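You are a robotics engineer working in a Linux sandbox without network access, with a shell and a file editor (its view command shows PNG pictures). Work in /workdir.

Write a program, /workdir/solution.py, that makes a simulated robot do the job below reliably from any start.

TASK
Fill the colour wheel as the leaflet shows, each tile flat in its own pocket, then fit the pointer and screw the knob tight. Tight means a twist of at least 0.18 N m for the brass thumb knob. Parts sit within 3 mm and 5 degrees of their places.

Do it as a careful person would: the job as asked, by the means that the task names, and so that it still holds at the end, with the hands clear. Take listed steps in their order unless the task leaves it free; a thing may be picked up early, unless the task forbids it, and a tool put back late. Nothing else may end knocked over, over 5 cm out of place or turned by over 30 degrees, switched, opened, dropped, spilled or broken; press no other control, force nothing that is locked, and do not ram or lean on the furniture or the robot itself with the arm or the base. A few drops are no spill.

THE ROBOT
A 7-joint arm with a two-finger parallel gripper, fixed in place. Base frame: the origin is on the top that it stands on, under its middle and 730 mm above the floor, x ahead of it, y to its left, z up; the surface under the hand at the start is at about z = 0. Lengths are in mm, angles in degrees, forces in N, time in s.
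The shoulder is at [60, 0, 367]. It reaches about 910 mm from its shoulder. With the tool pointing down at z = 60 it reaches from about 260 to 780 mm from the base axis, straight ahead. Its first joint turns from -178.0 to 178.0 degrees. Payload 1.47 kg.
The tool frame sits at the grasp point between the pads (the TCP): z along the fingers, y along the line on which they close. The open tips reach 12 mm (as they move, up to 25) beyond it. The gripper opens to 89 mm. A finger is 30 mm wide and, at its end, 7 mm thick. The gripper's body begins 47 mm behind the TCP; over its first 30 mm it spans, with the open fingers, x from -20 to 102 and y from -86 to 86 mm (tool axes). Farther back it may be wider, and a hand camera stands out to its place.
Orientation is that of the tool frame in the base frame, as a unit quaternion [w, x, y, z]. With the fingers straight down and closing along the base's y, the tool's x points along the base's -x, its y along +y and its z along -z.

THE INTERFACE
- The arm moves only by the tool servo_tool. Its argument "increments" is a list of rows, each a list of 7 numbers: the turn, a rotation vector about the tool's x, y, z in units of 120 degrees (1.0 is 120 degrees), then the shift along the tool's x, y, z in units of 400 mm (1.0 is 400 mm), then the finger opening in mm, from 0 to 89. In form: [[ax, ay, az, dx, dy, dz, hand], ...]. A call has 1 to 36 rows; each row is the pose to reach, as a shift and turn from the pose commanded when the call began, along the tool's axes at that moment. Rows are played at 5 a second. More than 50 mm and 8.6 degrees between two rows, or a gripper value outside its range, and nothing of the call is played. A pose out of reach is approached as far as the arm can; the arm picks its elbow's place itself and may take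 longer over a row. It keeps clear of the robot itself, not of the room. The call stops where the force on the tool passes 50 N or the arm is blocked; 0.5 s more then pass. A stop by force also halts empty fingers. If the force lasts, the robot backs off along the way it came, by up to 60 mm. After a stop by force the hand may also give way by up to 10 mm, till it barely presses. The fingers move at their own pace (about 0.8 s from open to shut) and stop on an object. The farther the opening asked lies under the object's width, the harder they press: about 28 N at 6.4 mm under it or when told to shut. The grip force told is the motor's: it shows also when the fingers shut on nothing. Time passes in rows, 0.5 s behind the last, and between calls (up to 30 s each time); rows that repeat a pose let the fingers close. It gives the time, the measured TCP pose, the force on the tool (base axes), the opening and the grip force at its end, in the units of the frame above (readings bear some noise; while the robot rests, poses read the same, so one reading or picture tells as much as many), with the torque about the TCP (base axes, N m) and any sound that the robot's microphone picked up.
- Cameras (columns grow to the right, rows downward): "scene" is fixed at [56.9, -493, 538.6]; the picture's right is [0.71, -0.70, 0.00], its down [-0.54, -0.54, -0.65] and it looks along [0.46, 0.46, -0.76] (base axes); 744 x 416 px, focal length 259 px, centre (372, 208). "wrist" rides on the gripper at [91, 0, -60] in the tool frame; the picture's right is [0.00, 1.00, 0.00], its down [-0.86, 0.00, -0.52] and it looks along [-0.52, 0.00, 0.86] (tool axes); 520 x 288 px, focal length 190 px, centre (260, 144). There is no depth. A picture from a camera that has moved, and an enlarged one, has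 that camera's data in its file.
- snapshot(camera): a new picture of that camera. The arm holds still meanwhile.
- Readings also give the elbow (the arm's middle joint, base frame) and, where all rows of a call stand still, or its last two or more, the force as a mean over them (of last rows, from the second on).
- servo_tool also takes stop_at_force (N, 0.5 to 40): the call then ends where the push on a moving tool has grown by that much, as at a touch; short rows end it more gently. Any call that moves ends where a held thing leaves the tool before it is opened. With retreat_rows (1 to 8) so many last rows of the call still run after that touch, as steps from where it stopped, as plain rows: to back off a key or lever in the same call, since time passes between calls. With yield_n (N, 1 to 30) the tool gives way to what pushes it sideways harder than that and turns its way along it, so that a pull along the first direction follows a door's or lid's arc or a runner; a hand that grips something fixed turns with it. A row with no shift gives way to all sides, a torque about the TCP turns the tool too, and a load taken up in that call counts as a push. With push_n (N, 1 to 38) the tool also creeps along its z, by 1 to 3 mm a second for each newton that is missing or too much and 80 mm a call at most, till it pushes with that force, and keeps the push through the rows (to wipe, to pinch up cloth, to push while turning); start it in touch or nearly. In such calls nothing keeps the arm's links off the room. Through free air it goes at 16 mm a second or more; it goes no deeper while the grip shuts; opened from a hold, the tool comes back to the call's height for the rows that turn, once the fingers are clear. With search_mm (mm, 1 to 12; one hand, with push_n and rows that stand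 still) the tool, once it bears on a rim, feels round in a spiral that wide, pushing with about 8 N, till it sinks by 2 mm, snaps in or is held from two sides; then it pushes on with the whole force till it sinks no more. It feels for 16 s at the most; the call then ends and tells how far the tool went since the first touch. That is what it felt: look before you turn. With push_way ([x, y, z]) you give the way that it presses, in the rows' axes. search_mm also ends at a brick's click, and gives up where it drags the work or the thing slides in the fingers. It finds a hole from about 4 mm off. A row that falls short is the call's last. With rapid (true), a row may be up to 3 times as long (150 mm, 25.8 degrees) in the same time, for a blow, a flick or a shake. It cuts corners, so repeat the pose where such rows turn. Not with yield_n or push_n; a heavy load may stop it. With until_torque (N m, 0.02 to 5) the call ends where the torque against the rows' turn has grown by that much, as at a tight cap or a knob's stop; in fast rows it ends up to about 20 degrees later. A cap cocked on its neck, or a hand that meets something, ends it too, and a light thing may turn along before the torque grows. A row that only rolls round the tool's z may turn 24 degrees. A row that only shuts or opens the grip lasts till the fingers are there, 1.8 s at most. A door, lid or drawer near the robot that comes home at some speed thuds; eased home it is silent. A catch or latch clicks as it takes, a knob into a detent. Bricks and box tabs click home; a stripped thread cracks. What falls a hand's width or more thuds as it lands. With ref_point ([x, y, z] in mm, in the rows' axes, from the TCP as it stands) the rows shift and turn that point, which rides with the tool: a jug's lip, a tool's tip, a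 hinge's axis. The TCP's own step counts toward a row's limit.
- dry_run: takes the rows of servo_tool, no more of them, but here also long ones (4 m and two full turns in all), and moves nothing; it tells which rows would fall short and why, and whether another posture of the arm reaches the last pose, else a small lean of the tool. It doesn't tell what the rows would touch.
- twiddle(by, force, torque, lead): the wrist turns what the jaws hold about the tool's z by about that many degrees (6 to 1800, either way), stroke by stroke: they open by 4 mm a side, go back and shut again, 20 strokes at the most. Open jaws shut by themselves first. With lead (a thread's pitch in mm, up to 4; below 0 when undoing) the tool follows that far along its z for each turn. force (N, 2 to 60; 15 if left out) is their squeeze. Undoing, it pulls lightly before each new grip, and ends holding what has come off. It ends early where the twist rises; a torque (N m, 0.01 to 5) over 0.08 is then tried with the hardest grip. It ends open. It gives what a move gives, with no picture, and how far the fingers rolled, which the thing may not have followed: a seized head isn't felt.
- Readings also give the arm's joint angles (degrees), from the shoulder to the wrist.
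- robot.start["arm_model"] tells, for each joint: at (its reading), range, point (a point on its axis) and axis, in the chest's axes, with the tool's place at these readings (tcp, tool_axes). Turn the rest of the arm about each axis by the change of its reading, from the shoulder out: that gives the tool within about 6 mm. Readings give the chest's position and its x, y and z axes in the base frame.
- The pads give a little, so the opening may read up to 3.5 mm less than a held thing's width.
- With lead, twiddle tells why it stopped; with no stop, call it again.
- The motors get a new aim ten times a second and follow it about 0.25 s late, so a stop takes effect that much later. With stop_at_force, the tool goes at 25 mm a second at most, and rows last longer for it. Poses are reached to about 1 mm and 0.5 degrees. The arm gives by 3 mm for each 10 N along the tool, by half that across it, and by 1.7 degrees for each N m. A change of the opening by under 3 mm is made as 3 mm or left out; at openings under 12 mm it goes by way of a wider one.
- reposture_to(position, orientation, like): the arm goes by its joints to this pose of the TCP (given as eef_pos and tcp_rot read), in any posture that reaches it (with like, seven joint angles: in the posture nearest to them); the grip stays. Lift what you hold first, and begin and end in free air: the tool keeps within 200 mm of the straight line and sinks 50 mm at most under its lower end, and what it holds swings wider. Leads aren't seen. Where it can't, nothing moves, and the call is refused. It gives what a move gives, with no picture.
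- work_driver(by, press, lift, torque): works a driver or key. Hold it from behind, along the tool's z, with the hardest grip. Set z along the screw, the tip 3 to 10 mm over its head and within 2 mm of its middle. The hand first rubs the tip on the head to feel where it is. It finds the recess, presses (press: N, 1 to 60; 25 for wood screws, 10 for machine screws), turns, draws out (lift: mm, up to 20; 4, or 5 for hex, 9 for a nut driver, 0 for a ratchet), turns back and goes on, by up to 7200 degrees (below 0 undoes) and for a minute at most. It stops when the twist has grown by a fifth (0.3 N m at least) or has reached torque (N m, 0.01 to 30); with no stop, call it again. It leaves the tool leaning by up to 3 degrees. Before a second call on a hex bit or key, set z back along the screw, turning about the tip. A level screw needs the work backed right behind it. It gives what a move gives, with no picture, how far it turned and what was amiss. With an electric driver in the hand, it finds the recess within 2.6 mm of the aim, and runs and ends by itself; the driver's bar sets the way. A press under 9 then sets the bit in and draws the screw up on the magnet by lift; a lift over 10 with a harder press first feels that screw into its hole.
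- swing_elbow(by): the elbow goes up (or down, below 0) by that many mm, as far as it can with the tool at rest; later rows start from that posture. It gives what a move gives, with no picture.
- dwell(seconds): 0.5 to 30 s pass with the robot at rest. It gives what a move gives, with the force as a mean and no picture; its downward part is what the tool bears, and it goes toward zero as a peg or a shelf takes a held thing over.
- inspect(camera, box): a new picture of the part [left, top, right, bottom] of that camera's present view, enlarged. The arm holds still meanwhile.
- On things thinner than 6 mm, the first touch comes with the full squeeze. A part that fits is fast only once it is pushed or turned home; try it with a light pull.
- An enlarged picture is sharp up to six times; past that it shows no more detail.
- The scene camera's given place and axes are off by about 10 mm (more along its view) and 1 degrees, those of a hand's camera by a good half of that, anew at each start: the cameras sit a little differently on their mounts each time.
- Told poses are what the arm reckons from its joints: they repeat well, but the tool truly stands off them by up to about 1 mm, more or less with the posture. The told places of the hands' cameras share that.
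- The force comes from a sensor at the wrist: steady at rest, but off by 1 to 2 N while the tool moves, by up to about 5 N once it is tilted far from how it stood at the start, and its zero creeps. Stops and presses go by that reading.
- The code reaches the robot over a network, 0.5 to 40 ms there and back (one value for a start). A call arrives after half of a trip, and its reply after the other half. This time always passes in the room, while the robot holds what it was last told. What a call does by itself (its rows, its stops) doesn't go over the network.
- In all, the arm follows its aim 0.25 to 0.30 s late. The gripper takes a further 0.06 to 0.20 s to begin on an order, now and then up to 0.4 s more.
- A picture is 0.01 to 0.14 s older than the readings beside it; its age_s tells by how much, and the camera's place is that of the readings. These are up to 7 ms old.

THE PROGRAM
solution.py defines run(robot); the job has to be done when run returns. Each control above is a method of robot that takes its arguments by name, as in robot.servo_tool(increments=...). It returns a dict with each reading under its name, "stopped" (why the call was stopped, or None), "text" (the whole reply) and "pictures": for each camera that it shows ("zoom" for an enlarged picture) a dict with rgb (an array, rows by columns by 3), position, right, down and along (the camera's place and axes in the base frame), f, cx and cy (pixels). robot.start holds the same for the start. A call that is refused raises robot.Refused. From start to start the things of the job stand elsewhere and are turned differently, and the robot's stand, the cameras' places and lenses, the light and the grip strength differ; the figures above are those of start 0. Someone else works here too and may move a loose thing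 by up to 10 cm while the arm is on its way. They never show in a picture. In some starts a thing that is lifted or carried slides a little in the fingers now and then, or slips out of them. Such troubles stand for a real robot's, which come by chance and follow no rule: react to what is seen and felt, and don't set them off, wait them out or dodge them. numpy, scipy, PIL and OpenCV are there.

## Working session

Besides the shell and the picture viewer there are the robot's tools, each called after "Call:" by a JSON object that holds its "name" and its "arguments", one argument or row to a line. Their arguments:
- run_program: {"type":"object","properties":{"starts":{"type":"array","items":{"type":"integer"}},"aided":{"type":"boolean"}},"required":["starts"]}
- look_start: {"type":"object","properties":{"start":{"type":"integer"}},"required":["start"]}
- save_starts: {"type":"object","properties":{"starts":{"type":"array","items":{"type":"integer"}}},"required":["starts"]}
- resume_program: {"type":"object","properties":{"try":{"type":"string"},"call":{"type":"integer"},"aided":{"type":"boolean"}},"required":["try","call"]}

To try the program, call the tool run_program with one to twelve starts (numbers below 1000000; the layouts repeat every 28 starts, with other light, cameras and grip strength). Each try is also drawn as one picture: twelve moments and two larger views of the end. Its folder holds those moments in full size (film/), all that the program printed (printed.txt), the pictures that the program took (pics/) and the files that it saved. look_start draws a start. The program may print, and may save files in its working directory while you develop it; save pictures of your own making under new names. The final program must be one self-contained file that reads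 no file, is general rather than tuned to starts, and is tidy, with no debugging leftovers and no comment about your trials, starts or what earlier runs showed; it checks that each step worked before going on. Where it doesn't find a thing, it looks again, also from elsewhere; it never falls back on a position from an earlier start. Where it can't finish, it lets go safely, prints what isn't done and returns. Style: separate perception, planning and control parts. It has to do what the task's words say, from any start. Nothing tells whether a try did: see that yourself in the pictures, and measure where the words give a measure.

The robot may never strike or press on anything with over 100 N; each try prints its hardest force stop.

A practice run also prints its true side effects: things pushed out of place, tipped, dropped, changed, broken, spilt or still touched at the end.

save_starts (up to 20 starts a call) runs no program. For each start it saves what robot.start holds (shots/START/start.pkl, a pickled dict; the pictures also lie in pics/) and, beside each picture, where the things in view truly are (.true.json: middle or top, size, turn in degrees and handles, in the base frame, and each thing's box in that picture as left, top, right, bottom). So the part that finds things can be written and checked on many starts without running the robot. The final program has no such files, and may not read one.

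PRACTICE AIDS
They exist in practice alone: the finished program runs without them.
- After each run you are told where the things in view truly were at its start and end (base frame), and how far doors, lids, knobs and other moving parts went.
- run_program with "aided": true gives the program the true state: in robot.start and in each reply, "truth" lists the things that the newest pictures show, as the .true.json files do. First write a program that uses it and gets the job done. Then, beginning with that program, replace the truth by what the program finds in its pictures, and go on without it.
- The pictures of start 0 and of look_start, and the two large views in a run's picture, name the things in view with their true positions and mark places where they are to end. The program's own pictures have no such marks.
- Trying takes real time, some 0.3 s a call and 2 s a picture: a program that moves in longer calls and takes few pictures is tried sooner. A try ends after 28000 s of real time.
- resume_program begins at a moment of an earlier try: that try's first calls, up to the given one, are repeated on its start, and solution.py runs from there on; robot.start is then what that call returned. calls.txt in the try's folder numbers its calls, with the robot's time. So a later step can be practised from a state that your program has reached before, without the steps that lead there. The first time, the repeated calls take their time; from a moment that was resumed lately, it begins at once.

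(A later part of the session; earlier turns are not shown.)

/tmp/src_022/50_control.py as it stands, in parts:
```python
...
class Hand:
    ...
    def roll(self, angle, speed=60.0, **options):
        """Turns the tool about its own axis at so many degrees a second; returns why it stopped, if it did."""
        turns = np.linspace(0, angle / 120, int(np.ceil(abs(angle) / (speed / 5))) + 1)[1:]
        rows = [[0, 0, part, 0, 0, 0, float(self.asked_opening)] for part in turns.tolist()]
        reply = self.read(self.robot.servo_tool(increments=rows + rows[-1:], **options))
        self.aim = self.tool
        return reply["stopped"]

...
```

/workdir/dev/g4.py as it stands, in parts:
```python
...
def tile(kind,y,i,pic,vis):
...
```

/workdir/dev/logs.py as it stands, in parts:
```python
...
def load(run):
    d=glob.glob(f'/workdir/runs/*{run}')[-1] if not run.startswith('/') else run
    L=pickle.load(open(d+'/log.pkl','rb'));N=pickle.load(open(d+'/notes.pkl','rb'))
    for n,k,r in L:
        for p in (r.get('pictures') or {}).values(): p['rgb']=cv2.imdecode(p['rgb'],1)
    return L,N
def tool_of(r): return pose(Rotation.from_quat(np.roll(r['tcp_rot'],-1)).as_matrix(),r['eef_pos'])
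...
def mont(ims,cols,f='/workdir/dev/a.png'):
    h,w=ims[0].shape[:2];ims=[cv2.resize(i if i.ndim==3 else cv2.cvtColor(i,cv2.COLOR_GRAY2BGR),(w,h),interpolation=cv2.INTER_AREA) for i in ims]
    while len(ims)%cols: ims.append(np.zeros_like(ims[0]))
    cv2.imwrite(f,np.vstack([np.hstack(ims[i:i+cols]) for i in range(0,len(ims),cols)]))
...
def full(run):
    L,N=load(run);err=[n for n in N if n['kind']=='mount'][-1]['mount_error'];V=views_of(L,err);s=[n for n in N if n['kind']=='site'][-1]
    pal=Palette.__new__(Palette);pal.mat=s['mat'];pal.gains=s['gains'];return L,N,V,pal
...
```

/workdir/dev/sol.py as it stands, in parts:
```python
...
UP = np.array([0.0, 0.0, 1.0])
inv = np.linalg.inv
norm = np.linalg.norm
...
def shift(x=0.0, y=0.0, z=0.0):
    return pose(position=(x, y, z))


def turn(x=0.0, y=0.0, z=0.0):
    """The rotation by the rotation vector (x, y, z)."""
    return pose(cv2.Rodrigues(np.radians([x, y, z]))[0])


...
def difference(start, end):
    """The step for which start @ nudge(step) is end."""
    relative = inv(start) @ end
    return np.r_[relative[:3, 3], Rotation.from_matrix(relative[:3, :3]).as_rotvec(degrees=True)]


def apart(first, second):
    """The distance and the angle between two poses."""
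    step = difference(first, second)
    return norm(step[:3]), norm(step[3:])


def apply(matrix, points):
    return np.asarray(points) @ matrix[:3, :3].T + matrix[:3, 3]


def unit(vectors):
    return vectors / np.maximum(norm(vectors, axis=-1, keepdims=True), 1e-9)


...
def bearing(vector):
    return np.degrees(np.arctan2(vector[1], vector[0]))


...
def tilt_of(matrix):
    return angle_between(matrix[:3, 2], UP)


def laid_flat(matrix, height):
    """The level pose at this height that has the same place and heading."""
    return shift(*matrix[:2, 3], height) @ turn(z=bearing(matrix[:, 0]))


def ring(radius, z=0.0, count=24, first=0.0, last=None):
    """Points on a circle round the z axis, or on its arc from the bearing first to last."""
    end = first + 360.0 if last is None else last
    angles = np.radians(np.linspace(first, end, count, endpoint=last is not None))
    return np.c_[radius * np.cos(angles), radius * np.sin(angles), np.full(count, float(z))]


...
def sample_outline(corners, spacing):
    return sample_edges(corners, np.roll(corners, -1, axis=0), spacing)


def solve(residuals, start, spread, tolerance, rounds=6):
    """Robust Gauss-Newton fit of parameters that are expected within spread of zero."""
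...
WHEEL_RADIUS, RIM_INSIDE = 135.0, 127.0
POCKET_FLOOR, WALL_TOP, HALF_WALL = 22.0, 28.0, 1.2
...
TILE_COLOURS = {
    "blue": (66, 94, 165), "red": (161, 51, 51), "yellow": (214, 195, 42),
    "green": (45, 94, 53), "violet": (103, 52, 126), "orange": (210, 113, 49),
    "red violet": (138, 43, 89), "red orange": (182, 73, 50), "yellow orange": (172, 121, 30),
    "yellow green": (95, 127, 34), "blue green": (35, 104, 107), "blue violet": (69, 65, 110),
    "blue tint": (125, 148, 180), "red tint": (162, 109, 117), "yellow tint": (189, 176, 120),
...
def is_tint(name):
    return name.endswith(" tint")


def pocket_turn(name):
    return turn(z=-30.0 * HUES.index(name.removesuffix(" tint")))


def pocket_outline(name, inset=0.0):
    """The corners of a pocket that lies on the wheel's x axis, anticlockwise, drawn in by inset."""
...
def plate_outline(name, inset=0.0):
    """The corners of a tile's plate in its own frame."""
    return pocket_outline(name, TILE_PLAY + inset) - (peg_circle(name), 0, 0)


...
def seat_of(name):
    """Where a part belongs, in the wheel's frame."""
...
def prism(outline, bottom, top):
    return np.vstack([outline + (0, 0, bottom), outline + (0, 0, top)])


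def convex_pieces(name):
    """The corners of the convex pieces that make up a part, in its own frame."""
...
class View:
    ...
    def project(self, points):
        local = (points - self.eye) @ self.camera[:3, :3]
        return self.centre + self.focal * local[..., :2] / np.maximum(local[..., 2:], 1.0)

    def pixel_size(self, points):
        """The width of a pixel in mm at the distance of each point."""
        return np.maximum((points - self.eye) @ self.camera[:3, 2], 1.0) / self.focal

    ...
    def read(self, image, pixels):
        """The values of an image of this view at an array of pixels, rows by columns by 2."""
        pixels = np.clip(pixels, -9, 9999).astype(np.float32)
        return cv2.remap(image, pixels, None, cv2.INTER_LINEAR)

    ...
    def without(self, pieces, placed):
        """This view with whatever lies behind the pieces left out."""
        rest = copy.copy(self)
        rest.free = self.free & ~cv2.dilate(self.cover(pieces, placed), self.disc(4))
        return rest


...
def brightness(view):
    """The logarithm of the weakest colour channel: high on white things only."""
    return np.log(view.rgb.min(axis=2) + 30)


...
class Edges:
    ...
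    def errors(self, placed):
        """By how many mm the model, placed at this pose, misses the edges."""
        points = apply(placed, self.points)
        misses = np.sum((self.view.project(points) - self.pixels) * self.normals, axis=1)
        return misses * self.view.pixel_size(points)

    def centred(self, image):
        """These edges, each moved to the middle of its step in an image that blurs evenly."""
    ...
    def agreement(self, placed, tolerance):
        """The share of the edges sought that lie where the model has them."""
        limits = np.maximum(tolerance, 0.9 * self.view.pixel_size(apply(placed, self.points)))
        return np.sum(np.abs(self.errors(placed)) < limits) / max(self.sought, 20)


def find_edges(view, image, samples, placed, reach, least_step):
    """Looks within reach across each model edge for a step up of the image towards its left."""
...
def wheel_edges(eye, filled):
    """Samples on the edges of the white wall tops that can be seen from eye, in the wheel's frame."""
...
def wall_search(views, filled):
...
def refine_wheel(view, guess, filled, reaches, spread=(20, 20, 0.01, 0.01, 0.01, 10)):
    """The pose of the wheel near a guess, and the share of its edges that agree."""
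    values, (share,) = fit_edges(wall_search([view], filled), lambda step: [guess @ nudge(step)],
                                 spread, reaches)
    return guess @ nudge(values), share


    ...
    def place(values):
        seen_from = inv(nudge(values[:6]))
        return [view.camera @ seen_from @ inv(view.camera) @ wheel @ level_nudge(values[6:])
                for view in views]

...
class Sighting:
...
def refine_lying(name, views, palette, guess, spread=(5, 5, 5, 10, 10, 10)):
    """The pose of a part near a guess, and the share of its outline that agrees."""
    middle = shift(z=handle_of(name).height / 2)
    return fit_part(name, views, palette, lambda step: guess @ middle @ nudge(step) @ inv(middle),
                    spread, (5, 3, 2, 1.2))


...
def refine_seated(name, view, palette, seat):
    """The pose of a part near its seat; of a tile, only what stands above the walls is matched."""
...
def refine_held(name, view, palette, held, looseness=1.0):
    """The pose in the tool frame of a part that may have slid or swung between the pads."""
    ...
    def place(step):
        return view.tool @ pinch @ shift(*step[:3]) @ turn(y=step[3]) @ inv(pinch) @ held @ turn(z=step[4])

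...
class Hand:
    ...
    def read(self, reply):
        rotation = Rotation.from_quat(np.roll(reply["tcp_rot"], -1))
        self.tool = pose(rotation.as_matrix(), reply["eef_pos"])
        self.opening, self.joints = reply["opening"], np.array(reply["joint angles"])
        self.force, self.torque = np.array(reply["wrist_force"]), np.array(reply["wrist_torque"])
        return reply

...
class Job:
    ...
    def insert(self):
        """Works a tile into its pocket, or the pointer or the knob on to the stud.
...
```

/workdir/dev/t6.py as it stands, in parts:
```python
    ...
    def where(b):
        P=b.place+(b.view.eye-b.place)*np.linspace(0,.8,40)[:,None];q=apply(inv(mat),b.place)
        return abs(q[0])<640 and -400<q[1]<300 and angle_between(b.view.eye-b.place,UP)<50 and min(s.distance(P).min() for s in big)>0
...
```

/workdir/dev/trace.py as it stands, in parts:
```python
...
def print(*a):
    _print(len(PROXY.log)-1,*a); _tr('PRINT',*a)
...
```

```bash
cd /workdir/dev; cat > t64.py <<'E'
from logs import *
D=pickle.load(open('shape.pkl','rb'))
def basis(name,P):
    O=plate_outline(name);n=len(O);d=np.roll(O,-1,0)-O;nm=unit(np.c_[d[:,1],-d[:,0],0*d[:,0]])
    dist=np.einsum('pkj,kj->pk',(P*(1,1,0))[:,None]-O,nm);k=dist.argmax(1)
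    peg=(norm(P[:,:2],axis=1)<7.5)&(P[:,2]>7.9);top=~peg&(P[:,2]>7.6);bot=~peg&(P[:,2]<.4);vert=~(peg|top|bot)
    nx=nm[k][:,0];N=nm[k]
    kind=np.where(nx>.95,0,np.where(nx<-.95,3,np.where(nx>.5,1,2))) if is_tint(name) else np.where(nx>.8,0,np.where(nx<-.95,3,2))
    B={}
    for j,l in enumerate(('outer','oblique','side','inner')): B[l]=N*((kind==j)&(top|bot))[:,None]
    B['top z']=UP*top[:,None];B['bot z']=UP*bot[:,None];B['corner']=unit(P*(1,1,0)-O.mean(0))*vert[:,None]
    B['peg r']=unit(P*(1,1,0))*(peg&(P[:,2]>24))[:,None];B['peg z']=UP*(peg&(P[:,2]>24))[:,None];B['waist']=unit(P*(1,1,0))*(peg&(P[:,2]<=24))[:,None]
    B['peg x']=np.array([1.,0,0])*peg[:,None]
    return B
def fit(items):
    w=[[np.ones(len(v[1])) for v in it] for _,_,it in items]
    for rnd in range(5):
        H=0;g=0;sol=[]
        for (run,name,it),ws in zip(items,w):
            rows=[];rhs=[]
            for j,((P,e,G,eye),wi) in enumerate(zip(it,ws)):
                B=basis(name,P);Jt=np.array([(G*b).sum(1) for b in B.values()]).T
                Jp=np.zeros((len(P),15));yaw=G[:,1]*P[:,0]-G[:,0]*P[:,1]
                Jp[:,:2]=G[:,:2];Jp[:,2]=yaw/30;Jp[:,3+4*j:6+4*j]=G;Jp[:,6+4*j]=yaw/30
                rows.append(np.c_[Jt,Jp,e])
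            A=np.vstack(rows);W=np.concatenate(ws)/0.3**2/4;n=len(B)
            M=(A.T*W)@A;M[n:-1,n:-1]+=np.diag(np.r_[[1e-3]*3,np.tile([1/.6**2,1/.6**2,1/.3**2,1/.2**2],3)])
            idx=np.r_[np.arange(n),-1];K=np.linalg.solve(M[n:-1,n:-1],M[n:-1][:,idx]);S=M[np.ix_(idx,idx)]-M[idx][:,n:-1]@K
            H=H+S;sol.append((A,K,[len(x) for x in ws]))
        th=-np.linalg.solve(H[:-1,:-1]+1e-2*np.eye(n),H[:-1,-1]);w=[];res=[]
        for A,K,ls in sol:
            r=A@np.r_[th,-K@np.r_[th,1],1];res.append(r);w.append(np.split(1/(1+(r/.3)**2),np.cumsum(ls)[:-1]))
    return dict(zip(B,th.round(2).tolist())),np.median(abs(np.concatenate(res))).round(3)
for t in (0,1): print('tint' if t else 'hue',fit([d for d in D if is_tint(d[1])==t]))
for n in TILE_COLOURS:
    I=[d for d in D if d[1]==n]
    if I: print(n,len(I),list(fit(I)[0].values()))
E
python t64.py
```

```text
hue ({'outer': -0.05, 'oblique': -0.0, 'side': -0.01, 'inner': -0.28, 'top z': 0.78, 'bot z': 1.01, 'corner': -0.64, 'peg r': -0.05, 'peg z': 0.26, 'waist': 0.1, 'peg x': -0.03}, np.float64(0.07))
tint ({'outer': 0.19, 'oblique': 0.2, 'side': 0.13, 'inner': -0.0, 'top z': 1.01, 'bot z': 0.78, 'corner': -0.13, 'peg r': -0.03, 'peg z': 0.56, 'waist': -0.0, 'peg x': 0.03}, np.float64(0.057))
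blue 10 [-0.01, -0.0, -0.0, -0.33, 0.85, 1.1, -0.65, -0.14, 0.34, -0.0, -0.1]
red 10 [-0.19, -0.0, -0.0, -0.22, 0.73, 1.03, -0.65, -0.05, 0.17, -0.0, -0.19]
yellow 4 [0.02, -0.0, 0.12, -0.23, 0.11, 0.46, -0.46, -0.1, -0.39, -0.0, -0.09]
green 7 [0.0, -0.0, -0.14, -0.41, 0.93, 1.12, -0.7, -0.03, 0.36, 0.18, 0.13]
violet 3 [-0.05, -0.0, -0.06, -0.32, 1.04, 1.59, -0.76, -0.06, 0.54, 0.04, -0.0]
orange 7 [0.04, -0.0, 0.07, -0.25, 0.73, 1.02, -0.59, 0.17, -0.07, -0.0, -0.2]
red violet 9 [-0.27, -0.0, -0.05, -0.23, 0.97, 0.87, -0.63, -0.17, 0.45, -0.0, -0.18]
red orange 6 [-0.06, -0.0, -0.02, -0.23, 0.81, 1.06, -0.58, -0.02, -0.07, -0.0, -0.17]
yellow orange 9 [0.05, -0.0, 0.11, -0.2, 0.58, 0.84, -0.59, 0.01, 0.23, -0.0, 0.09]
yellow green 6 [-0.03, -0.0, 0.02, -0.25, 0.88, 1.12, -0.64, -0.09, 0.03, 0.08, -0.52]
blue green 6 [-0.03, -0.0, -0.08, -0.29, 0.81, 1.02, -0.62, -0.11, 0.16, -0.07, -0.18]
blue violet 7 [0.02, -0.0, -0.06, -0.37, 0.74, 1.12, -0.68, -0.23, 0.21, -0.17, -0.05]
blue tint 5 [0.15, 0.17, 0.23, 0.11, 0.86, 0.83, -0.07, -0.09, 0.61, -0.0, -0.12]
red tint 1 [0.11, 0.19, 0.11, 0.05, 1.09, 0.83, -0.14, -0.0, -0.0, -0.0, -0.0]
yellow tint 8 [0.15, 0.15, 0.04, -0.06, 1.23, 0.85, -0.22, 0.04, 0.62, -0.0, 0.07]
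green tint 7 [0.17, 0.19, 0.17, 0.04, 0.92, 0.54, -0.11, -0.16, 0.4, -0.0, -0.22]
violet tint 3 [0.48, 0.44, 0.05, -0.22, 0.83, 1.02, -0.18, -0.0, -0.0, -0.0, -0.0]
orange tint 3 [0.15, 0.17, 0.23, 0.13, 0.9, 0.92, 0.02, 0.24, 0.19, -0.0, 0.02]
```

```bash
cd /workdir/dev; cat > t65.py <<'E'
from logs import *
rows=pickle.load(open('touch2.pkl','rb'));out=[]
for run in sorted({r['run'] for r in rows})[::2]:
    L,N,V,pal=full(run)
    groups=[]
    m=[n for n in N if n['kind']=='mount'][-1]
    groups.append(('cal',[(i,m['wheel'],(),None) for i in [i for i in sorted(V) if V[i].tool is not None][:5]]))
    for r in rows:
        if r['run']!=run or not r['first']: continue
        W=[n for n in N if n['kind']=='wheel' and r['cp']<=n['call']<=r['c']]
        if len(W)==2 and apart(W[0]['pose'],W[1]['pose'])[0]<2: groups.append(('tint' if is_tint(r['name']) else 'hue',[(w['call'],w['pose'],w['fitted'],[h for h in r['H'] if h['call']==w['call']][-1]) for w in W]))
    for lab,G_ in groups:
        g=laid_flat(G_[-1][1],12);item=[]
        for i,P,fitted,h in G_:
            v=V[i]
            if h: v=v.without(convex_pieces(h['name']),h['pose'])
            e=wall_search([v],fitted)([P],1.5)[0]
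            def err(pts,at):
                w=apply(at,pts);return np.sum((v.project(w)-e.pixels)*e.normals,1)*v.pixel_size(w)
            e0=err(e.points,g);G=np.array([(err(e.points+.01*a,g)-e0)/.01 for a in np.eye(3)]).T
            item.append((e.points,e0,G,apply(inv(g),v.eye),fitted))
        out.append((run,lab,item))
pickle.dump(out,open('wshape.pkl','wb'));print(len(out))
E
time python t65.py; cat > t66.py <<'E'
from logs import *
from scipy.spatial import cKDTree
D=pickle.load(open('wshape.pkl','rb'))
S=[sample_outline(ring(WHEEL_RADIUS,WALL_TOP,120),4.0)];own=[-1]*len(S[0][0]);kind=[0]*len(own)
for j,n in enumerate(TILE_COLOURS):
    p,d=sample_outline(pocket_outline(n)[::-1]+(0,0,WALL_TOP),4.0);nx=np.cross(UP,d)[:,0]
    k=np.where(nx<-.95,6,np.where(nx>.5,4,5)) if is_tint(n) else np.where(nx>.8,1,np.where(nx<-.95,3,2))
    S.append((apply(pocket_turn(n),p),apply(pocket_turn(n),d)));own+=[j]*len(p);kind+=list(k)
SP,SD=(np.vstack(x) for x in zip(*S));own=np.array(own);kind=np.array(kind);tree=cKDTree(SP);names=list(TILE_COLOURS)
def basis(P,eye,fitted):
    i=tree.query(P)[1];N=np.cross(UP,SD[i]);k=kind[i];filled=np.isin(own[i],[names.index(n) for n in fitted if n in names])
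    face=np.sum(N*(eye-P),1)<0
    B={l:N*(k==j)[:,None] for j,l in enumerate(('outside','rim','hue side','hue in','tint out','tint side','hub'))}
    B['z face']=UP*(face&~filled)[:,None];B['z occl']=UP*(~face&~filled)[:,None];B['z filled']=UP*filled[:,None];B['filled']=N*filled[:,None]
    B['rim z']=UP*(k<2)[:,None]
    return B
def fit(items):
    w=[[np.ones(len(v[1])) for v in it] for _,_,it in items]
    for rnd in range(5):
        H=0;sol=[]
        for (run,name,it),ws in zip(items,w):
            rows=[];m=len(it)
            for j,((P,e,G,eye,f),wi) in enumerate(zip(it,ws)):
                B=basis(P,eye,f);Jt=np.array([(G*b).sum(1) for b in B.values()]).T
                Jp=np.zeros((len(P),3+6*m));rot=np.cross(P-(0,0,28),G)/57.3
                Jp[:,:2]=G[:,:2];Jp[:,2]=rot[:,2];Jp[:,3+6*j:6+6*j]=G;Jp[:,6+6*j:9+6*j]=rot
                rows.append(np.c_[Jt,Jp,e])
            A=np.vstack(rows);W=np.concatenate(ws)/0.3**2/8;n=len(B)
            M=(A.T*W)@A;M[n:-1,n:-1]+=np.diag(np.r_[[1e-3]*3,np.tile(1/np.array([.5,.5,.3,.1,.1,.1])**2,m)])
            idx=np.r_[np.arange(n),-1];K=np.linalg.solve(M[n:-1,n:-1],M[n:-1][:,idx]);H=H+M[np.ix_(idx,idx)]-M[idx][:,n:-1]@K
            sol.append((A,K,[len(x) for x in ws]))
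        th=-np.linalg.solve(H[:-1,:-1]+1e-1*np.eye(n),H[:-1,-1]);w=[];res=[]
        for A,K,ls in sol:
            r=A@np.r_[th,-K@np.r_[th,1],1];res.append(r);w.append(np.split(1/(1+(r/.3)**2),np.cumsum(ls)[:-1]))
    return dict(zip(B,th.round(2).tolist())),np.median(abs(np.concatenate(res))).round(3)
for t in ('cal','hue','tint'): print(t,fit([d for d in D if d[1]==t]))
E
python t66.py
```

```text
174
cal ({'outside': 0.01, 'rim': -0.03, 'hue side': -0.16, 'hue in': -0.31, 'tint out': 0.06, 'tint side': -0.13, 'hub': 0.15, 'z face': -0.1, 'z occl': 0.3, 'z filled': -0.0, 'filled': -0.0, 'rim z': -0.23}, np.float64(0.155))
hue ({'outside': 0.37, 'rim': -0.55, 'hue side': -0.17, 'hue in': 0.17, 'tint out': -0.47, 'tint side': -0.13, 'hub': 0.01, 'z face': 0.54, 'z occl': 0.85, 'z filled': 1.37, 'filled': -0.2, 'rim z': -0.17}, np.float64(0.141))
tint ({'outside': 0.21, 'rim': -0.4, 'hue side': -0.39, 'hue in': -0.26, 'tint out': -0.21, 'tint side': -0.11, 'hub': -0.13, 'z face': 0.16, 'z occl': 0.68, 'z filled': 1.07, 'filled': 0.09, 'rim z': -0.29}, np.float64(0.131))
real	0m18.119s
user	0m16.482s
sys	0m1.700s
```

```bash
cd /workdir/dev; cat > t67.py <<'E'
import sol
from logs import *
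rows=pickle.load(open('touch2.pkl','rb'))
old=sol.convex_pieces
def model(bot,top,cut):
    def cp(name):
        P=old(name)
        if name in TILE_COLOURS and bot:
            O=plate_outline(name);O=np.stack([O+cut*unit(np.roll(O,k,0)-O) for k in (1,-1)],1).reshape(-1,3)
            P[0]=prism(O,bot,top)
        return P
    sol.convex_pieces=cp
VAR=eval(sys.argv[1]);out={k:[] for k in VAR}
for run in sorted({r['run'] for r in rows})[int(sys.argv[2])::2]:
    L,N,V,pal=full(run)
    for r in rows:
        if r['run']!=run or not(r['first'] and tilt_of(r['pre']['pose'])<30 and r['me']['share']>.85): continue
        c=r['me']['call'];cs=[i for i in V if i<=c][-2:];name=r['name']
        W=[n for n in N if n['kind']=='wheel' and r['cp']<=n['call']<=r['c']]
        if len(W)!=2: continue
        for k,o in VAR.items():
            model(*o['m'])
            try:
                P,s=refine_lying(name,[V[i] for i in cs],pal,r['me']['pose']);zm=P[2,3]
                if tilt_of(P)<3:
                    P=laid_flat(P,P[2,3])
                    if 'pin' in o and abs(P[2,3]-12)<3: P[2,3]=o['pin']
                P,s=refine_lying(name,[V[r['pre']['call']]],pal,P,(3,3,o.get('pz',.3),.3,.3,4))
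                d=(inv(r['Tp'])@P)[:3,3]-(inv(r['Tp'])@r['pre']['pose'])[:3,3]
                held=shift(d[0],0,d[2])@r['held0'];sh=[]
                for w in W:
                    v=V[w['call']];h,s=refine_held(name,v,pal,held)
                    if s<.8:
                        h2,s2=refine_held(name,v,pal,held,4)
                        if s2>s+.05: h,s=h2,s2;sh.append(1)
                    if s>.5: held=h
                wh=w['pose']
                if 'wz' in o: wh,_=refine_wheel(v.without(sol.convex_pieces(name),v.tool@held),laid_flat(wh,o['wz'][0]),w['fitted'],(2,1.2),(5,5,o['wz'][1],.2,.2,3))
            except Setback: continue
            e=difference(wh@seat_of(name),r['Tt']@held);tx=unit((inv(wh@seat_of(name))@r['Tt'])[:2,0]);ty=np.array([-tx[1],tx[0]])
            off=r['off'][:2] if r['off'] is not None and r['only'] else np.full(2,np.nan)
            out[k].append(dict(run=run,c=r['c'],name=name,rub=bool(r['pr']),h0=r['v'][2],e=e,tx=tx,ty=ty,off=off,share=s,slid=len(sh),zm=zm,pitch=r['pitch'],flat=tilt_of(r['pre']['pose'])<3))
pickle.dump(out,open(f'val{sys.argv[2]}.pkl','wb'))
E
cat > t68.py <<'E'
from logs import *
A,B=(pickle.load(open(f'val{i}.pkl','rb')) for i in (0,1))
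rs=lambda x:'%5.2f±%.2f'%(np.nanmedian(x),1.48*np.nanmedian(abs(x-np.nanmedian(x))))
for k in A:
    R=A[k]+B[k];print('==',k,len(R),'share %.3f slid %.2f'%(np.mean([r['share'] for r in R]),np.mean([r['slid']>0 for r in R])))
    for t in (0,1):
      for p in (0,15):
        Q=[r for r in R if is_tint(r['name'])==t and abs(r['pitch']-p)<1];F=[r for r in Q if not r['rub']];X=[r for r in Q if r['rub']]
        if len(F)<4: continue
        f=lambda S,fn:np.array([fn(r) for r in S])
        print('tint' if t else 'hue ',p,'free',len(F),'h',rs(f(F,lambda r:r['e'][2])),'pred x',rs(f(F,lambda r:r['e'][:2]@r['tx'])),'err x',rs(f(F,lambda r:(r['off']-r['e'][:2])@r['tx'])),'err y',rs(f(F,lambda r:(r['off']-r['e'][:2])@r['ty'])),'| rub',len(X),'pred x',rs(f(X,lambda r:r['e'][:2]@r['tx'])) if X else '','zm',rs(f([r for r in Q if r['flat']],lambda r:r['zm']-12)))
E
V="{'old':dict(m=(0,0,0)),'new':dict(m=(1.0,8.3,1.0)),'pin':dict(m=(1.0,8.3,1.0),pin=12.3,pz=.15),'pin2':dict(m=(1.0,8.3,1.0),pin=12.3,pz=.15,wz=(12.3,.15))}"
export OMP_NUM_THREADS=1 OPENBLAS_NUM_THREADS=1; time (python t67.py "$V" 0 & python t67.py "$V" 1; wait); python t68.py
```

```text
== old 342 share 0.934 slid 0.14
hue  0 free 113 h -0.20±0.40 pred x -0.13±0.33 err x  0.44±0.37 err y  0.02±0.31 | rub 67 pred x -0.21±0.36 zm  0.04±0.53
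hue  15 free 12 h  0.19±0.55 pred x -0.10±0.39 err x  0.40±0.40 err y -0.07±0.26 | rub 46 pred x -0.32±0.31 zm -0.40±0.60
tint 0 free 37 h  1.17±0.43 pred x  0.31±0.31 err x -0.63±0.32 err y -0.10±0.39 | rub 9 pred x  0.62±0.24 zm  1.89±0.40
tint 15 free 52 h  0.92±0.36 pred x  0.34±0.32 err x -0.39±0.30 err y  0.01±0.24 | rub 6 pred x  0.43±0.16 zm  1.71±0.48
== new 342 share 0.950 slid 0.09
hue  0 free 113 h -0.57±0.42 pred x  0.03±0.32 err x  0.20±0.31 err y  0.02±0.27 | rub 67 pred x  0.02±0.34 zm -0.46±0.50
hue  15 free 12 h  0.03±0.61 pred x  0.17±0.34 err x  0.07±0.18 err y -0.04±0.32 | rub 46 pred x  0.05±0.38 zm -0.80±0.47
tint 0 free 37 h  0.77±0.45 pred x  0.52±0.33 err x -0.87±0.31 err y -0.14±0.39 | rub 9 pred x  0.92±0.28 zm  1.49±0.36
tint 15 free 52 h  0.53±0.30 pred x  0.60±0.30 err x -0.73±0.33 err y -0.00±0.24 | rub 6 pred x  0.62±0.20 zm  1.31±0.44
== pin 342 share 0.950 slid 0.14
hue  0 free 113 h -0.32±0.43 pred x  0.20±0.36 err x  0.10±0.36 err y  0.04±0.28 | rub 67 pred x  0.18±0.33 zm -0.46±0.50
hue  15 free 12 h  0.27±0.43 pred x  0.25±0.43 err x -0.07±0.29 err y -0.01±0.35 | rub 46 pred x  0.38±0.55 zm -0.80±0.47
tint 0 free 37 h  0.15±0.29 pred x  0.22±0.34 err x -0.42±0.29 err y -0.07±0.39 | rub 9 pred x  0.33±0.29 zm  1.49±0.36
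tint 15 free 52 h  0.15±0.34 pred x  0.25±0.35 err x -0.37±0.42 err y -0.03±0.26 | rub 6 pred x  0.36±0.32 zm  1.31±0.44
== pin2 342 share 0.950 slid 0.14
hue  0 free 113 h -0.26±0.41 pred x  0.20±0.38 err x  0.09±0.36 err y  0.02±0.30 | rub 67 pred x  0.18±0.31 zm -0.46±0.50
hue  15 free 12 h  0.18±0.46 pred x  0.28±0.54 err x -0.06±0.29 err y -0.02±0.38 | rub 46 pred x  0.36±0.48 zm -0.80±0.47
tint 0 free 37 h  0.34±0.28 pred x  0.35±0.34 err x -0.58±0.25 err y -0.02±0.42 | rub 9 pred x  0.50±0.17 zm  1.49±0.36
tint 15 free 52 h  0.37±0.27 pred x  0.41±0.34 err x -0.52±0.36 err y -0.02±0.26 | rub 6 pred x  0.42±0.46 zm  1.31±0.44
real	2m56.179s
user	5m31.564s
sys	0m5.887s
```

```bash
cd /workdir/dev; python - <<'E'
s=open('t67.py').read()
s=s.replace("            model(*o['m'])\n","            model(*o['m']);sol.RING_APOTHEM=o.get('ring',76.6)\n")
s=s.replace("            off=r['off'][:2] if r['off'] is not None and r['only'] else np.full(2,np.nan)\n","""            off=np.full(2,np.nan);S=[n for n in N if n['kind']=='seated' and n['name']==name and n['call']>last]
            if S and r['only']:
                w=[n for n in N if n['kind']=='wheel' and n['call']==S[0]['call']][-1];v=V[w['call']]
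                w2,_=refine_wheel(v,w['pose'],w['fitted'],(2,1.2),(5,5,.3,.2,.2,3))
                off=difference(w2@seat_of(name),refine_seated(name,v,pal,w2@seat_of(name))[0])[:2]
""").replace("    for r in rows:\n","    last=max(r['c'] for r in rows if r['run']==run)+8\n    for r in rows:\n")
open('t67.py','w').write(s)
E
cat > t69.py <<'E'
from logs import *
A,B=(pickle.load(open(f'val{i}.pkl','rb')) for i in (0,1));k=sys.argv[1];R=A[k]+B[k];ims=[]
for key in ('e','off'):
  for t in (0,1):
    im=np.full((500,500,3),255,'u1')
    for g in (-2,-1,0,1,2): cv2.line(im,(250+100*g,0),(250+100*g,500),(200,)*3);cv2.line(im,(0,250+100*g),(500,250+100*g),(200,)*3)
    for r in R:
        if is_tint(r['name'])==t and np.isfinite(r[key][0]):
            col=(0,160,0) if not r['rub'] else (0,0,255) if r['h0']>4.3 else (255,0,0)
            cv2.circle(im,(int(250+100*r[key][0]),int(250-100*r[key][1])),4,col,-1 if r['pitch']<1 else 1,cv2.LINE_AA)
    cv2.putText(im,f'{key} tint={t} x=radial',(5,20),0,.6,0);ims.append(im)
mont(ims,2)
E
V="{'pin':dict(m=(1.0,8.3,1.0),pin=12.3,pz=.15,wz=(12.3,.5)),'ring':dict(m=(1.0,8.3,1.0),pin=12.3,pz=.15,wz=(12.3,.5),ring=76.85)}"
export OMP_NUM_THREADS=1 OPENBLAS_NUM_THREADS=1; time (python t67.py "$V" 0 & python t67.py "$V" 1; wait); python t68.py; python t69.py ring
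```

```text
== pin 342 share 0.950 slid 0.14
hue  0 free 113 h -0.31±0.42 pred x  0.19±0.35 err x  0.11±0.33 err y  0.03±0.33 | rub 67 pred x  0.16±0.34 zm -0.46±0.50
hue  15 free 12 h  0.23±0.44 pred x  0.24±0.43 err x -0.03±0.36 err y -0.01±0.28 | rub 46 pred x  0.38±0.52 zm -0.80±0.47
tint 0 free 37 h  0.19±0.29 pred x  0.23±0.34 err x -0.38±0.30 err y -0.12±0.40 | rub 9 pred x  0.36±0.35 zm  1.49±0.36
tint 15 free 52 h  0.18±0.34 pred x  0.27±0.35 err x -0.42±0.44 err y -0.04±0.26 | rub 6 pred x  0.37±0.29 zm  1.31±0.44
== ring 342 share 0.953 slid 0.13
hue  0 free 113 h -0.20±0.38 pred x  0.32±0.33 err x  0.01±0.30 err y  0.03±0.32 | rub 67 pred x  0.30±0.36 zm -0.15±0.48
hue  15 free 12 h  0.35±0.63 pred x  0.42±0.50 err x -0.09±0.43 err y -0.02±0.25 | rub 46 pred x  0.54±0.57 zm -0.47±0.52
tint 0 free 37 h  0.15±0.27 pred x  0.12±0.30 err x -0.39±0.31 err y -0.09±0.40 | rub 9 pred x  0.32±0.38 zm  0.96±0.36
tint 15 free 52 h  0.21±0.32 pred x  0.27±0.34 err x -0.54±0.40 err y -0.01±0.22 | rub 6 pred x  0.13±0.31 zm  0.79±0.40
real	2m1.511s
user	3m40.521s
sys	0m4.461s
```

View /workdir/dev/a.png

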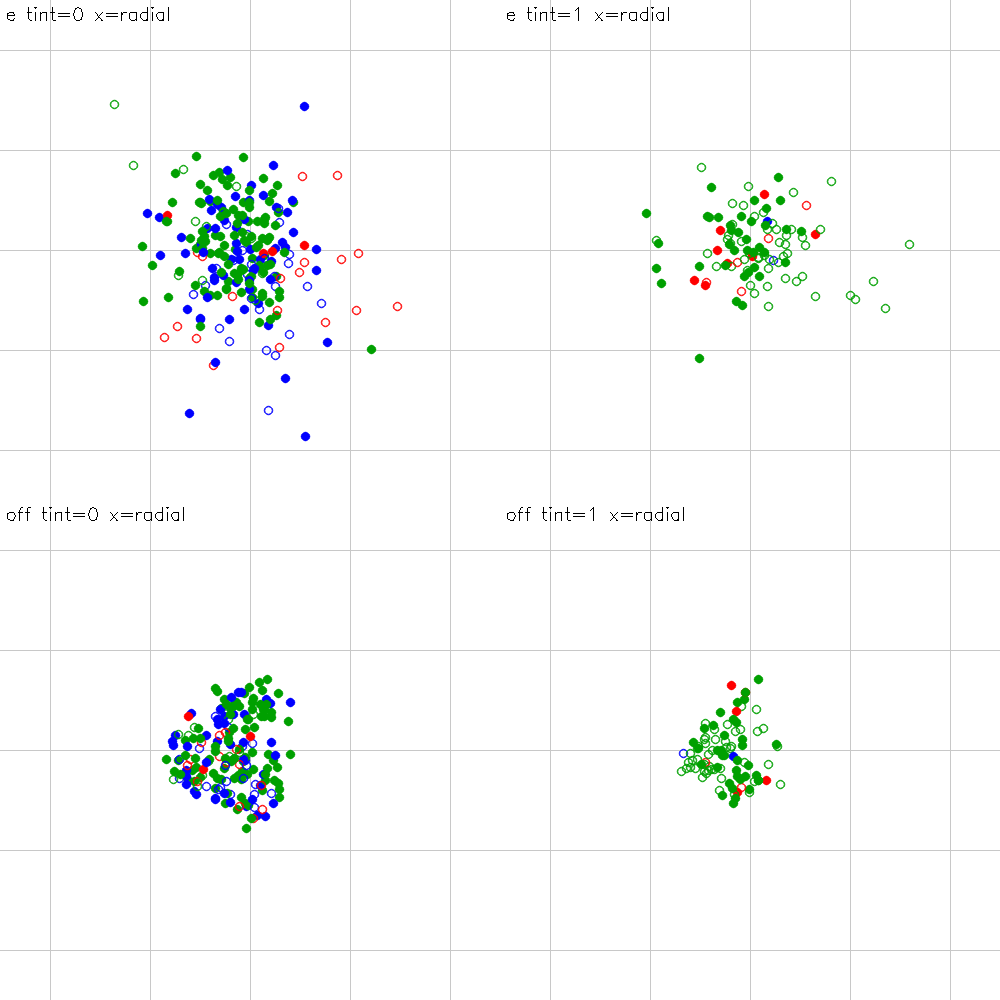

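```bash
cd /workdir/dev; cat > t70.py <<'E'
from logs import *
rows=pickle.load(open('touch2.pkl','rb'));A=[]
for run in sorted({r['run'] for r in rows}):
    L=pickle.load(open(glob.glob(f'/workdir/runs/{run}')[0]+'/log.pkl','rb'))
    for r in rows:
        if r['run']!=run or not r['first'] or r['pr']: continue
        seat=r['W']['pose']@seat_of(r['name']);held=r['H'][-1]['held']
        E=[difference(seat,tool_of(L[c][2])@held) for c in (r['c']-1,r['c'])]
        Rw=seat[:3,:3];b=turn(z=-bearing(seat[:2,3]-(60,0)))[:3,:3]
        A.append(np.r_[(b@Rw@E[0][:3])[:2],E[0][2],(b@Rw@E[1][:3])[:2],E[0][3:],E[1][3:]])
A=np.array(A);print(len(A));print('hover radial,tang,h; touch radial,tang; hover rot; touch rot');print(A.mean(0));print(A.std(0));print(np.corrcoef(A[:,[0,1,3,4]].T));print((A[:,3:5]-A[:,:2]).std(0))
print(L[r['c']-1][1],L[r['c']][1]['increments'][:2],L[r['c']][2]['text'][:600])
E
python t70.py
```

```text
215
hover radial,tang,h; touch radial,tang; hover rot; touch rot
[ 0.01 -0.03 10.12  0.14 -0.03 -0.01  0.03  0.02 -0.    0.04  0.  ]
[0.62 0.44 0.48 0.6  0.48 0.16 0.43 0.17 0.16 0.43 0.17]
[[ 1.   -0.5   0.75 -0.48]
 [-0.5   1.   -0.54  0.57]
 [ 0.75 -0.54  1.   -0.55]
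 [-0.48  0.57 -0.55  1.  ]]
[0.43 0.42]
{'increments': [[0.0017285580661810403, -0.0013119900279140102, 0.0005117707615959667, -0.0005511857368426832, 0.0009300291112602111, 0.00421113278873765, 0.0], [0.0017285580661810403, -0.0013119900279140102, 0.0005117707615959667, -0.0005511857368426832, 0.0009300291112602111, 0.00421113278873765, 0.0]]} [[3.939693111156759e-05, -1.4282557059681115e-05, 1.7277883839111586e-05, 1.9396294571478733e-05, 2.800576147592437e-06, 0.0019116012692561668, 0.0], [7.879386222313556e-05, -2.856511411936003e-05, 3.4555767678261865e-05, 3.8792589142886417e-05, 5.601152295326984e-06, 0.0038232025385123336, 0.0]] time_s: 743.6
eef_pos: [458.8, -12.7, 68.7]
tcp_rot: [-0.006, 0.858, -0.514, -0.005]
wrist_force: [0.3, 0.2, 0.4]
wrist_torque: [-0.06, 0.03, 0.01]
opening: 13.6
grasp_force: 28.0
joint angles: [-13.7, 21.1, 9.8, 142.8, -9.4, 16.7, 66.4]
elbow: [212.1, -27.9, 621.9]
joints allow a turn about the tool's z of: [160.0, -280.0]
chest position: [0.0, 0.1, 366.9]
chest axes: [[1.0, 0.0, 0.0], [0.0, 1.0, 0.0], [0.0, 0.0, 1.0]]
stopped in row 14: the force on the tool changed by as much as was asked; the commanded pose now lies on the row's line, as far along as the tool got
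```

```bash
cd /workdir/dev; python - <<'E'
s=open('t70.py').read()
s=s.replace("or r['pr']: continue","or r['pr'] or r['H'][-2]['call']==r['H'][-1]['call']: continue")
s=s[:s.index("print(L[r['c']-1]")]+"""
print('rob',1.48*np.median(abs(A-np.median(A,0)),0))
"""
open('t70.py','w').write(s)
E
python t70.py; python - <<'E'
import pickle,sys
sys.path.insert(0,'/workdir/dev')
from logs import *
L=pickle.load(open('/workdir/runs/030_start75/log.pkl','rb'))
for c in range(417,426):
    n,k,r=L[c]
    if n=='servo_tool':
        inc=np.array(k['increments']);print(c,len(inc),inc[-1,3:6]*400,inc[-1,:3]*120,{a:b for a,b in k.items() if a!='increments'},r['eef_pos'],r['stopped'] and r['stopped'][:30])
    else: print(c,n)
E
```

```text
204
hover radial,tang,h; touch radial,tang; hover rot; touch rot
[-0.02 -0.   10.11  0.1  -0.01 -0.01  0.    0.02  0.    0.01 -0.  ]
[0.35 0.33 0.35 0.31 0.36 0.14 0.16 0.15 0.14 0.14 0.14]
[[ 1.   -0.02  0.21  0.07]
 [-0.02  1.    0.04  0.29]
 [ 0.21  0.04  1.   -0.04]
 [ 0.07  0.29 -0.04  1.  ]]
[0.42 0.41]
rob [0.31 0.33 0.38 0.32 0.33 0.16 0.18 0.16 0.15 0.16 0.14]
417 14 [ -26.43 -236.74  -84.82] [-14.72   0.22 -54.37] {} [334.5, 298.3, 141.3] None
418 inspect
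419 2 [-2.31 -1.29  2.3 ] [0.07 0.12 0.43] {} [332.3, 296.7, 139.8] None
420 12 [14.19  0.01 54.29] [-0.06  0.01 -0.01] {'stop_at_force': 4.0} [331.7, 296.2, 83.0] None
421 inspect
422 2 [1.29 1.08 0.49] [-0.1  -0.2  -0.24] {} [332.8, 296.1, 83.1] None
423 15 [ 3.18  0.03 11.22] [ 0.01 -0.01  0.  ] {'stop_at_force': 3.0} [333.5, 297.1, 73.7] stopped in row 15: the force o
424 3 [0. 0. 0.] [-0.  0. -0.] {} [333.6, 297.1, 73.6] None
425 3 [-0.  -0.  -0.3] [-0.  0. -0.] {} [333.6, 297.1, 73.6] None
```

```bash
cd /workdir/dev; python - <<'E'
s=open('t67.py').read()
s=s.replace("            model(*o['m']);sol.RING_APOTHEM=o.get('ring',76.6)\n","            model(*o['m']);sol.RING_APOTHEM=o.get('ring',76.6);sol.wall_search=WS(o.get('ws'))\n")
s=s.replace("VAR=eval","""ws0=sol.wall_search
def WS(kind):
    if not kind: return ws0
    def ws(views,filled):
        images=[brightness(v) if kind=='cen' else v.rgb.min(axis=2)/(v.rgb.min(axis=2).mean()+30) for v in views]
        def search(poses,reach):
            E=[find_edges(v,im,wheel_edges(apply(inv(at),v.eye),filled),at,reach,.04) for v,im,at in zip(views,images,poses)]
            return [e.centred(e.view.rgb.min(axis=2)[...,None].repeat(2,2)) for e in E] if kind=='cen' else E
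        return search
    return ws
VAR=eval""")
s=s.replace("wh,_=refine_wheel(v.without","wh,ws=refine_wheel(v.without").replace("share=s,","share=s,ws=ws,")
open('t67.py','w').write(s)
s=open('t68.py').read()
s=s.replace("'share %.3f slid %.2f'%(","'wheel %.3f share %.3f slid %.2f'%(np.mean([r['ws'] for r in R]),")
open('t68.py','w').write(s)
E
V="{'lin':dict(m=(1.0,8.3,1.0),pin=12.3,pz=.15,wz=(12.3,.5),ring=76.85,ws='lin'),'cen':dict(m=(1.0,8.3,1.0),pin=12.3,pz=.15,wz=(12.3,.5),ring=76.85,ws='cen'),'free':dict(m=(1.0,8.3,1.0),wz=(12,1),ring=76.85),'freelin':dict(m=(1.0,8.3,1.0),wz=(12,1),ring=76.85,ws='lin')}"
export OMP_NUM_THREADS=1 OPENBLAS_NUM_THREADS=1; time (python t67.py "$V" 0 & python t67.py "$V" 1; wait); python t68.py
```

```text
== lin 342 wheel 0.845 share 0.953 slid 0.13
hue  0 free 113 h -0.21±0.37 pred x  0.33±0.31 err x -0.00±0.29 err y  0.05±0.33 | rub 67 pred x  0.29±0.33 zm -0.15±0.48
hue  15 free 12 h  0.36±0.61 pred x  0.45±0.47 err x -0.19±0.45 err y  0.01±0.23 | rub 46 pred x  0.57±0.50 zm -0.47±0.52
tint 0 free 37 h  0.20±0.24 pred x  0.12±0.28 err x -0.40±0.30 err y -0.06±0.36 | rub 9 pred x  0.29±0.38 zm  0.96±0.36
tint 15 free 52 h  0.27±0.32 pred x  0.27±0.35 err x -0.54±0.37 err y  0.01±0.24 | rub 6 pred x  0.11±0.36 zm  0.79±0.40
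== cen 342 wheel 0.785 share 0.953 slid 0.13
hue  0 free 113 h -0.17±0.38 pred x  0.31±0.35 err x -0.05±0.35 err y  0.01±0.33 | rub 67 pred x  0.31±0.37 zm -0.15±0.48
hue  15 free 12 h  0.37±0.64 pred x  0.49±0.52 err x -0.06±0.61 err y  0.03±0.25 | rub 46 pred x  0.49±0.49 zm -0.47±0.52
tint 0 free 37 h  0.22±0.23 pred x  0.16±0.30 err x -0.48±0.28 err y -0.06±0.37 | rub 9 pred x  0.29±0.41 zm  0.96±0.36
tint 15 free 52 h  0.17±0.32 pred x  0.28±0.34 err x -0.56±0.35 err y  0.04±0.24 | rub 6 pred x  0.15±0.31 zm  0.79±0.40
== free 342 wheel 0.809 share 0.955 slid 0.10
hue  0 free 113 h -0.30±0.39 pred x  0.26±0.31 err x  0.04±0.28 err y  0.02±0.29 | rub 67 pred x  0.22±0.37 zm -0.15±0.48
hue  15 free 12 h  0.08±0.82 pred x  0.34±0.30 err x -0.12±0.41 err y -0.00±0.25 | rub 46 pred x  0.35±0.47 zm -0.47±0.52
tint 0 free 37 h  0.47±0.44 pred x  0.27±0.30 err x -0.58±0.19 err y -0.10±0.38 | rub 9 pred x  0.61±0.30 zm  0.96±0.36
tint 15 free 52 h  0.39±0.31 pred x  0.44±0.29 err x -0.75±0.35 err y  0.02±0.22 | rub 6 pred x  0.43±0.29 zm  0.79±0.40
== freelin 342 wheel 0.845 share 0.955 slid 0.10
hue  0 free 113 h -0.30±0.34 pred x  0.25±0.31 err x  0.00±0.33 err y  0.02±0.32 | rub 67 pred x  0.25±0.33 zm -0.15±0.48
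hue  15 free 12 h  0.10±0.82 pred x  0.38±0.22 err x -0.18±0.38 err y  0.01±0.27 | rub 46 pred x  0.35±0.48 zm -0.47±0.52
tint 0 free 37 h  0.56±0.37 pred x  0.29±0.28 err x -0.59±0.22 err y -0.09±0.37 | rub 9 pred x  0.60±0.34 zm  0.96±0.36
tint 15 free 52 h  0.46±0.31 pred x  0.45±0.29 err x -0.75±0.34 err y  0.05±0.24 | rub 6 pred x  0.40±0.23 zm  0.79±0.40
real	3m53.359s
user	7m12.314s
sys	0m5.267s
```

```bash
cd /workdir/dev; python - <<'E'
s=open('t67.py').read()
s=s.replace("sol.wall_search=WS(o.get('ws'))\n","sol.wall_search=WS(o.get('ws'));sol.fit_edges=FE(o.get('grow'))\n")
s=s.replace("VAR=eval","""fe0=sol.fit_edges
def FE(sg):
    if not sg: return fe0
    def fe(search,place,spread,reaches):
        values=np.zeros(len(spread)+1)
        for reach in reaches:
            found=search(place(values[:-1]),reach)
            def residuals(t): return np.concatenate([e.errors(at) for e,at in zip(found,place(t[:-1]))])-t[-1]
            values=solve(residuals,values,[*spread,sg],tolerance=reach/5)
        return values[:-1],[e.agreement(at,reaches[-1]/2) for e,at in zip(found,place(values[:-1]))]
    return fe
VAR=eval""")
open('t67.py','w').write(s)
E
V="{'pin':dict(m=(1.0,8.3,1.0),pin=12.3,pz=.15,wz=(12.3,.5),ring=76.85,ws='lin',grow=.3),'pin13':dict(m=(1.3,8.5,1.0),pin=12.0,pz=.15,wz=(12.3,.5),ring=76.7,ws='lin',grow=.3),'free':dict(m=(1.0,8.3,1.0),wz=(12,1),ring=76.85,ws='lin',grow=.3)}"
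export OMP_NUM_THREADS=1 OPENBLAS_NUM_THREADS=1; time (python t67.py "$V" 0 & python t67.py "$V" 1; wait); python t68.py
```

```text
== pin 342 wheel 0.857 share 0.957 slid 0.12
hue  0 free 113 h -0.02±0.36 pred x  0.26±0.47 err x  0.08±0.41 err y  0.03±0.29 | rub 67 pred x  0.38±0.51 zm -0.19±0.40
hue  15 free 12 h  0.42±0.66 pred x  0.16±0.47 err x  0.10±0.47 err y  0.05±0.24 | rub 46 pred x  0.54±0.72 zm -0.28±0.45
tint 0 free 37 h  0.11±0.29 pred x -0.36±0.26 err x  0.06±0.34 err y -0.08±0.31 | rub 9 pred x -0.35±0.47 zm  0.27±0.40
tint 15 free 52 h  0.15±0.36 pred x -0.14±0.40 err x -0.05±0.47 err y  0.06±0.22 | rub 6 pred x -0.46±0.88 zm  0.35±0.46
== pin13 342 wheel 0.859 share 0.947 slid 0.15
hue  0 free 113 h -0.35±0.36 pred x  0.27±0.51 err x  0.11±0.45 err y  0.09±0.29 | rub 67 pred x  0.36±0.49 zm -0.48±0.39
hue  15 free 12 h  0.07±0.55 pred x  0.28±0.51 err x -0.05±0.56 err y  0.06±0.21 | rub 46 pred x  0.44±0.72 zm -0.60±0.45
tint 0 free 37 h -0.18±0.32 pred x -0.41±0.33 err x  0.14±0.32 err y -0.09±0.31 | rub 9 pred x -0.20±0.22 zm  0.29±0.39
tint 15 free 52 h -0.13±0.40 pred x -0.25±0.53 err x  0.09±0.53 err y  0.07±0.22 | rub 6 pred x  0.20±1.41 zm  0.35±0.47
== free 342 wheel 0.856 share 0.956 slid 0.12
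hue  0 free 113 h -0.31±0.47 pred x  0.10±0.45 err x  0.25±0.51 err y  0.04±0.30 | rub 67 pred x  0.03±0.51 zm -0.19±0.40
hue  15 free 12 h  0.17±0.76 pred x  0.11±0.28 err x  0.10±0.40 err y  0.06±0.24 | rub 46 pred x  0.09±0.54 zm -0.28±0.45
tint 0 free 37 h  0.16±0.41 pred x -0.34±0.34 err x -0.01±0.39 err y -0.07±0.30 | rub 9 pred x -0.21±0.32 zm  0.27±0.40
tint 15 free 52 h  0.20±0.32 pred x -0.12±0.56 err x -0.05±0.50 err y  0.06±0.23 | rub 6 pred x -0.31±0.34 zm  0.35±0.46
real	3m19.252s
user	5m55.128s
sys	0m5.249s
```

```bash
cd /workdir/dev; python - <<'E'
s=open('t67.py').read()
s=s.replace("        values=np.zeros(len(spread)+1)\n","        if len(spread)==6: return fe0(search,place,spread,reaches)\n        values=np.zeros(len(spread)+1)\n")
s=s.replace("def model(bot,top,cut):","def model(bot,top,cut,halo=0):").replace("O=plate_outline(name);O=np","O=plate_outline(name,-halo*is_tint(name));O=np")
open('t67.py','w').write(s)
E
V="{'parts.3':dict(m=(1.0,8.3,1.0),pin=12.3,pz=.15,wz=(12.3,.5),ring=76.85,ws='lin',grow=.3),'halo':dict(m=(1.0,8.3,1.0,.22),pin=12.3,pz=.15,wz=(12.3,.5),ring=76.85,ws='lin'),'halofree':dict(m=(1.0,8.3,1.0,.22),wz=(12,1),ring=76.85,ws='lin')}"
export OMP_NUM_THREADS=1 OPENBLAS_NUM_THREADS=1; time (python t67.py "$V" 0 & python t67.py "$V" 1; wait); python t68.py
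```

```text
== parts.3 342 wheel 0.846 share 0.957 slid 0.12
hue  0 free 113 h -0.17±0.37 pred x  0.27±0.44 err x  0.07±0.40 err y  0.01±0.29 | rub 67 pred x  0.37±0.45 zm -0.19±0.40
hue  15 free 12 h  0.27±0.69 pred x  0.20±0.38 err x  0.14±0.44 err y  0.05±0.22 | rub 46 pred x  0.49±0.71 zm -0.28±0.45
tint 0 free 37 h -0.08±0.26 pred x -0.31±0.31 err x  0.05±0.32 err y -0.08±0.30 | rub 9 pred x -0.24±0.48 zm  0.27±0.40
tint 15 free 52 h -0.08±0.41 pred x -0.07±0.42 err x -0.11±0.48 err y  0.09±0.24 | rub 6 pred x -0.29±0.82 zm  0.35±0.46
== halo 342 wheel 0.845 share 0.955 slid 0.12
hue  0 free 113 h -0.21±0.37 pred x  0.33±0.31 err x -0.00±0.29 err y  0.05±0.33 | rub 67 pred x  0.29±0.33 zm -0.15±0.48
hue  15 free 12 h  0.36±0.61 pred x  0.45±0.47 err x -0.19±0.45 err y  0.01±0.23 | rub 46 pred x  0.57±0.50 zm -0.47±0.52
tint 0 free 37 h -0.17±0.22 pred x -0.33±0.30 err x -0.03±0.28 err y -0.09±0.28 | rub 9 pred x -0.16±0.31 zm -0.26±0.39
tint 15 free 52 h -0.10±0.33 pred x -0.28±0.34 err x  0.00±0.30 err y  0.13±0.23 | rub 6 pred x -0.85±0.46 zm -0.41±0.44
== halofree 342 wheel 0.845 share 0.953 slid 0.11
hue  0 free 113 h -0.30±0.34 pred x  0.25±0.31 err x  0.00±0.33 err y  0.02±0.32 | rub 67 pred x  0.25±0.33 zm -0.15±0.48
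hue  15 free 12 h  0.10±0.82 pred x  0.38±0.22 err x -0.18±0.38 err y  0.01±0.27 | rub 46 pred x  0.35±0.48 zm -0.47±0.52
tint 0 free 37 h -0.40±0.38 pred x -0.52±0.29 err x  0.21±0.31 err y -0.02±0.28 | rub 9 pred x -0.43±0.29 zm -0.26±0.39
tint 15 free 52 h -0.29±0.24 pred x -0.46±0.39 err x  0.24±0.26 err y  0.12±0.23 | rub 6 pred x -0.57±0.37 zm -0.41±0.44
real	3m14.099s
user	5m54.015s
sys	0m4.585s
```

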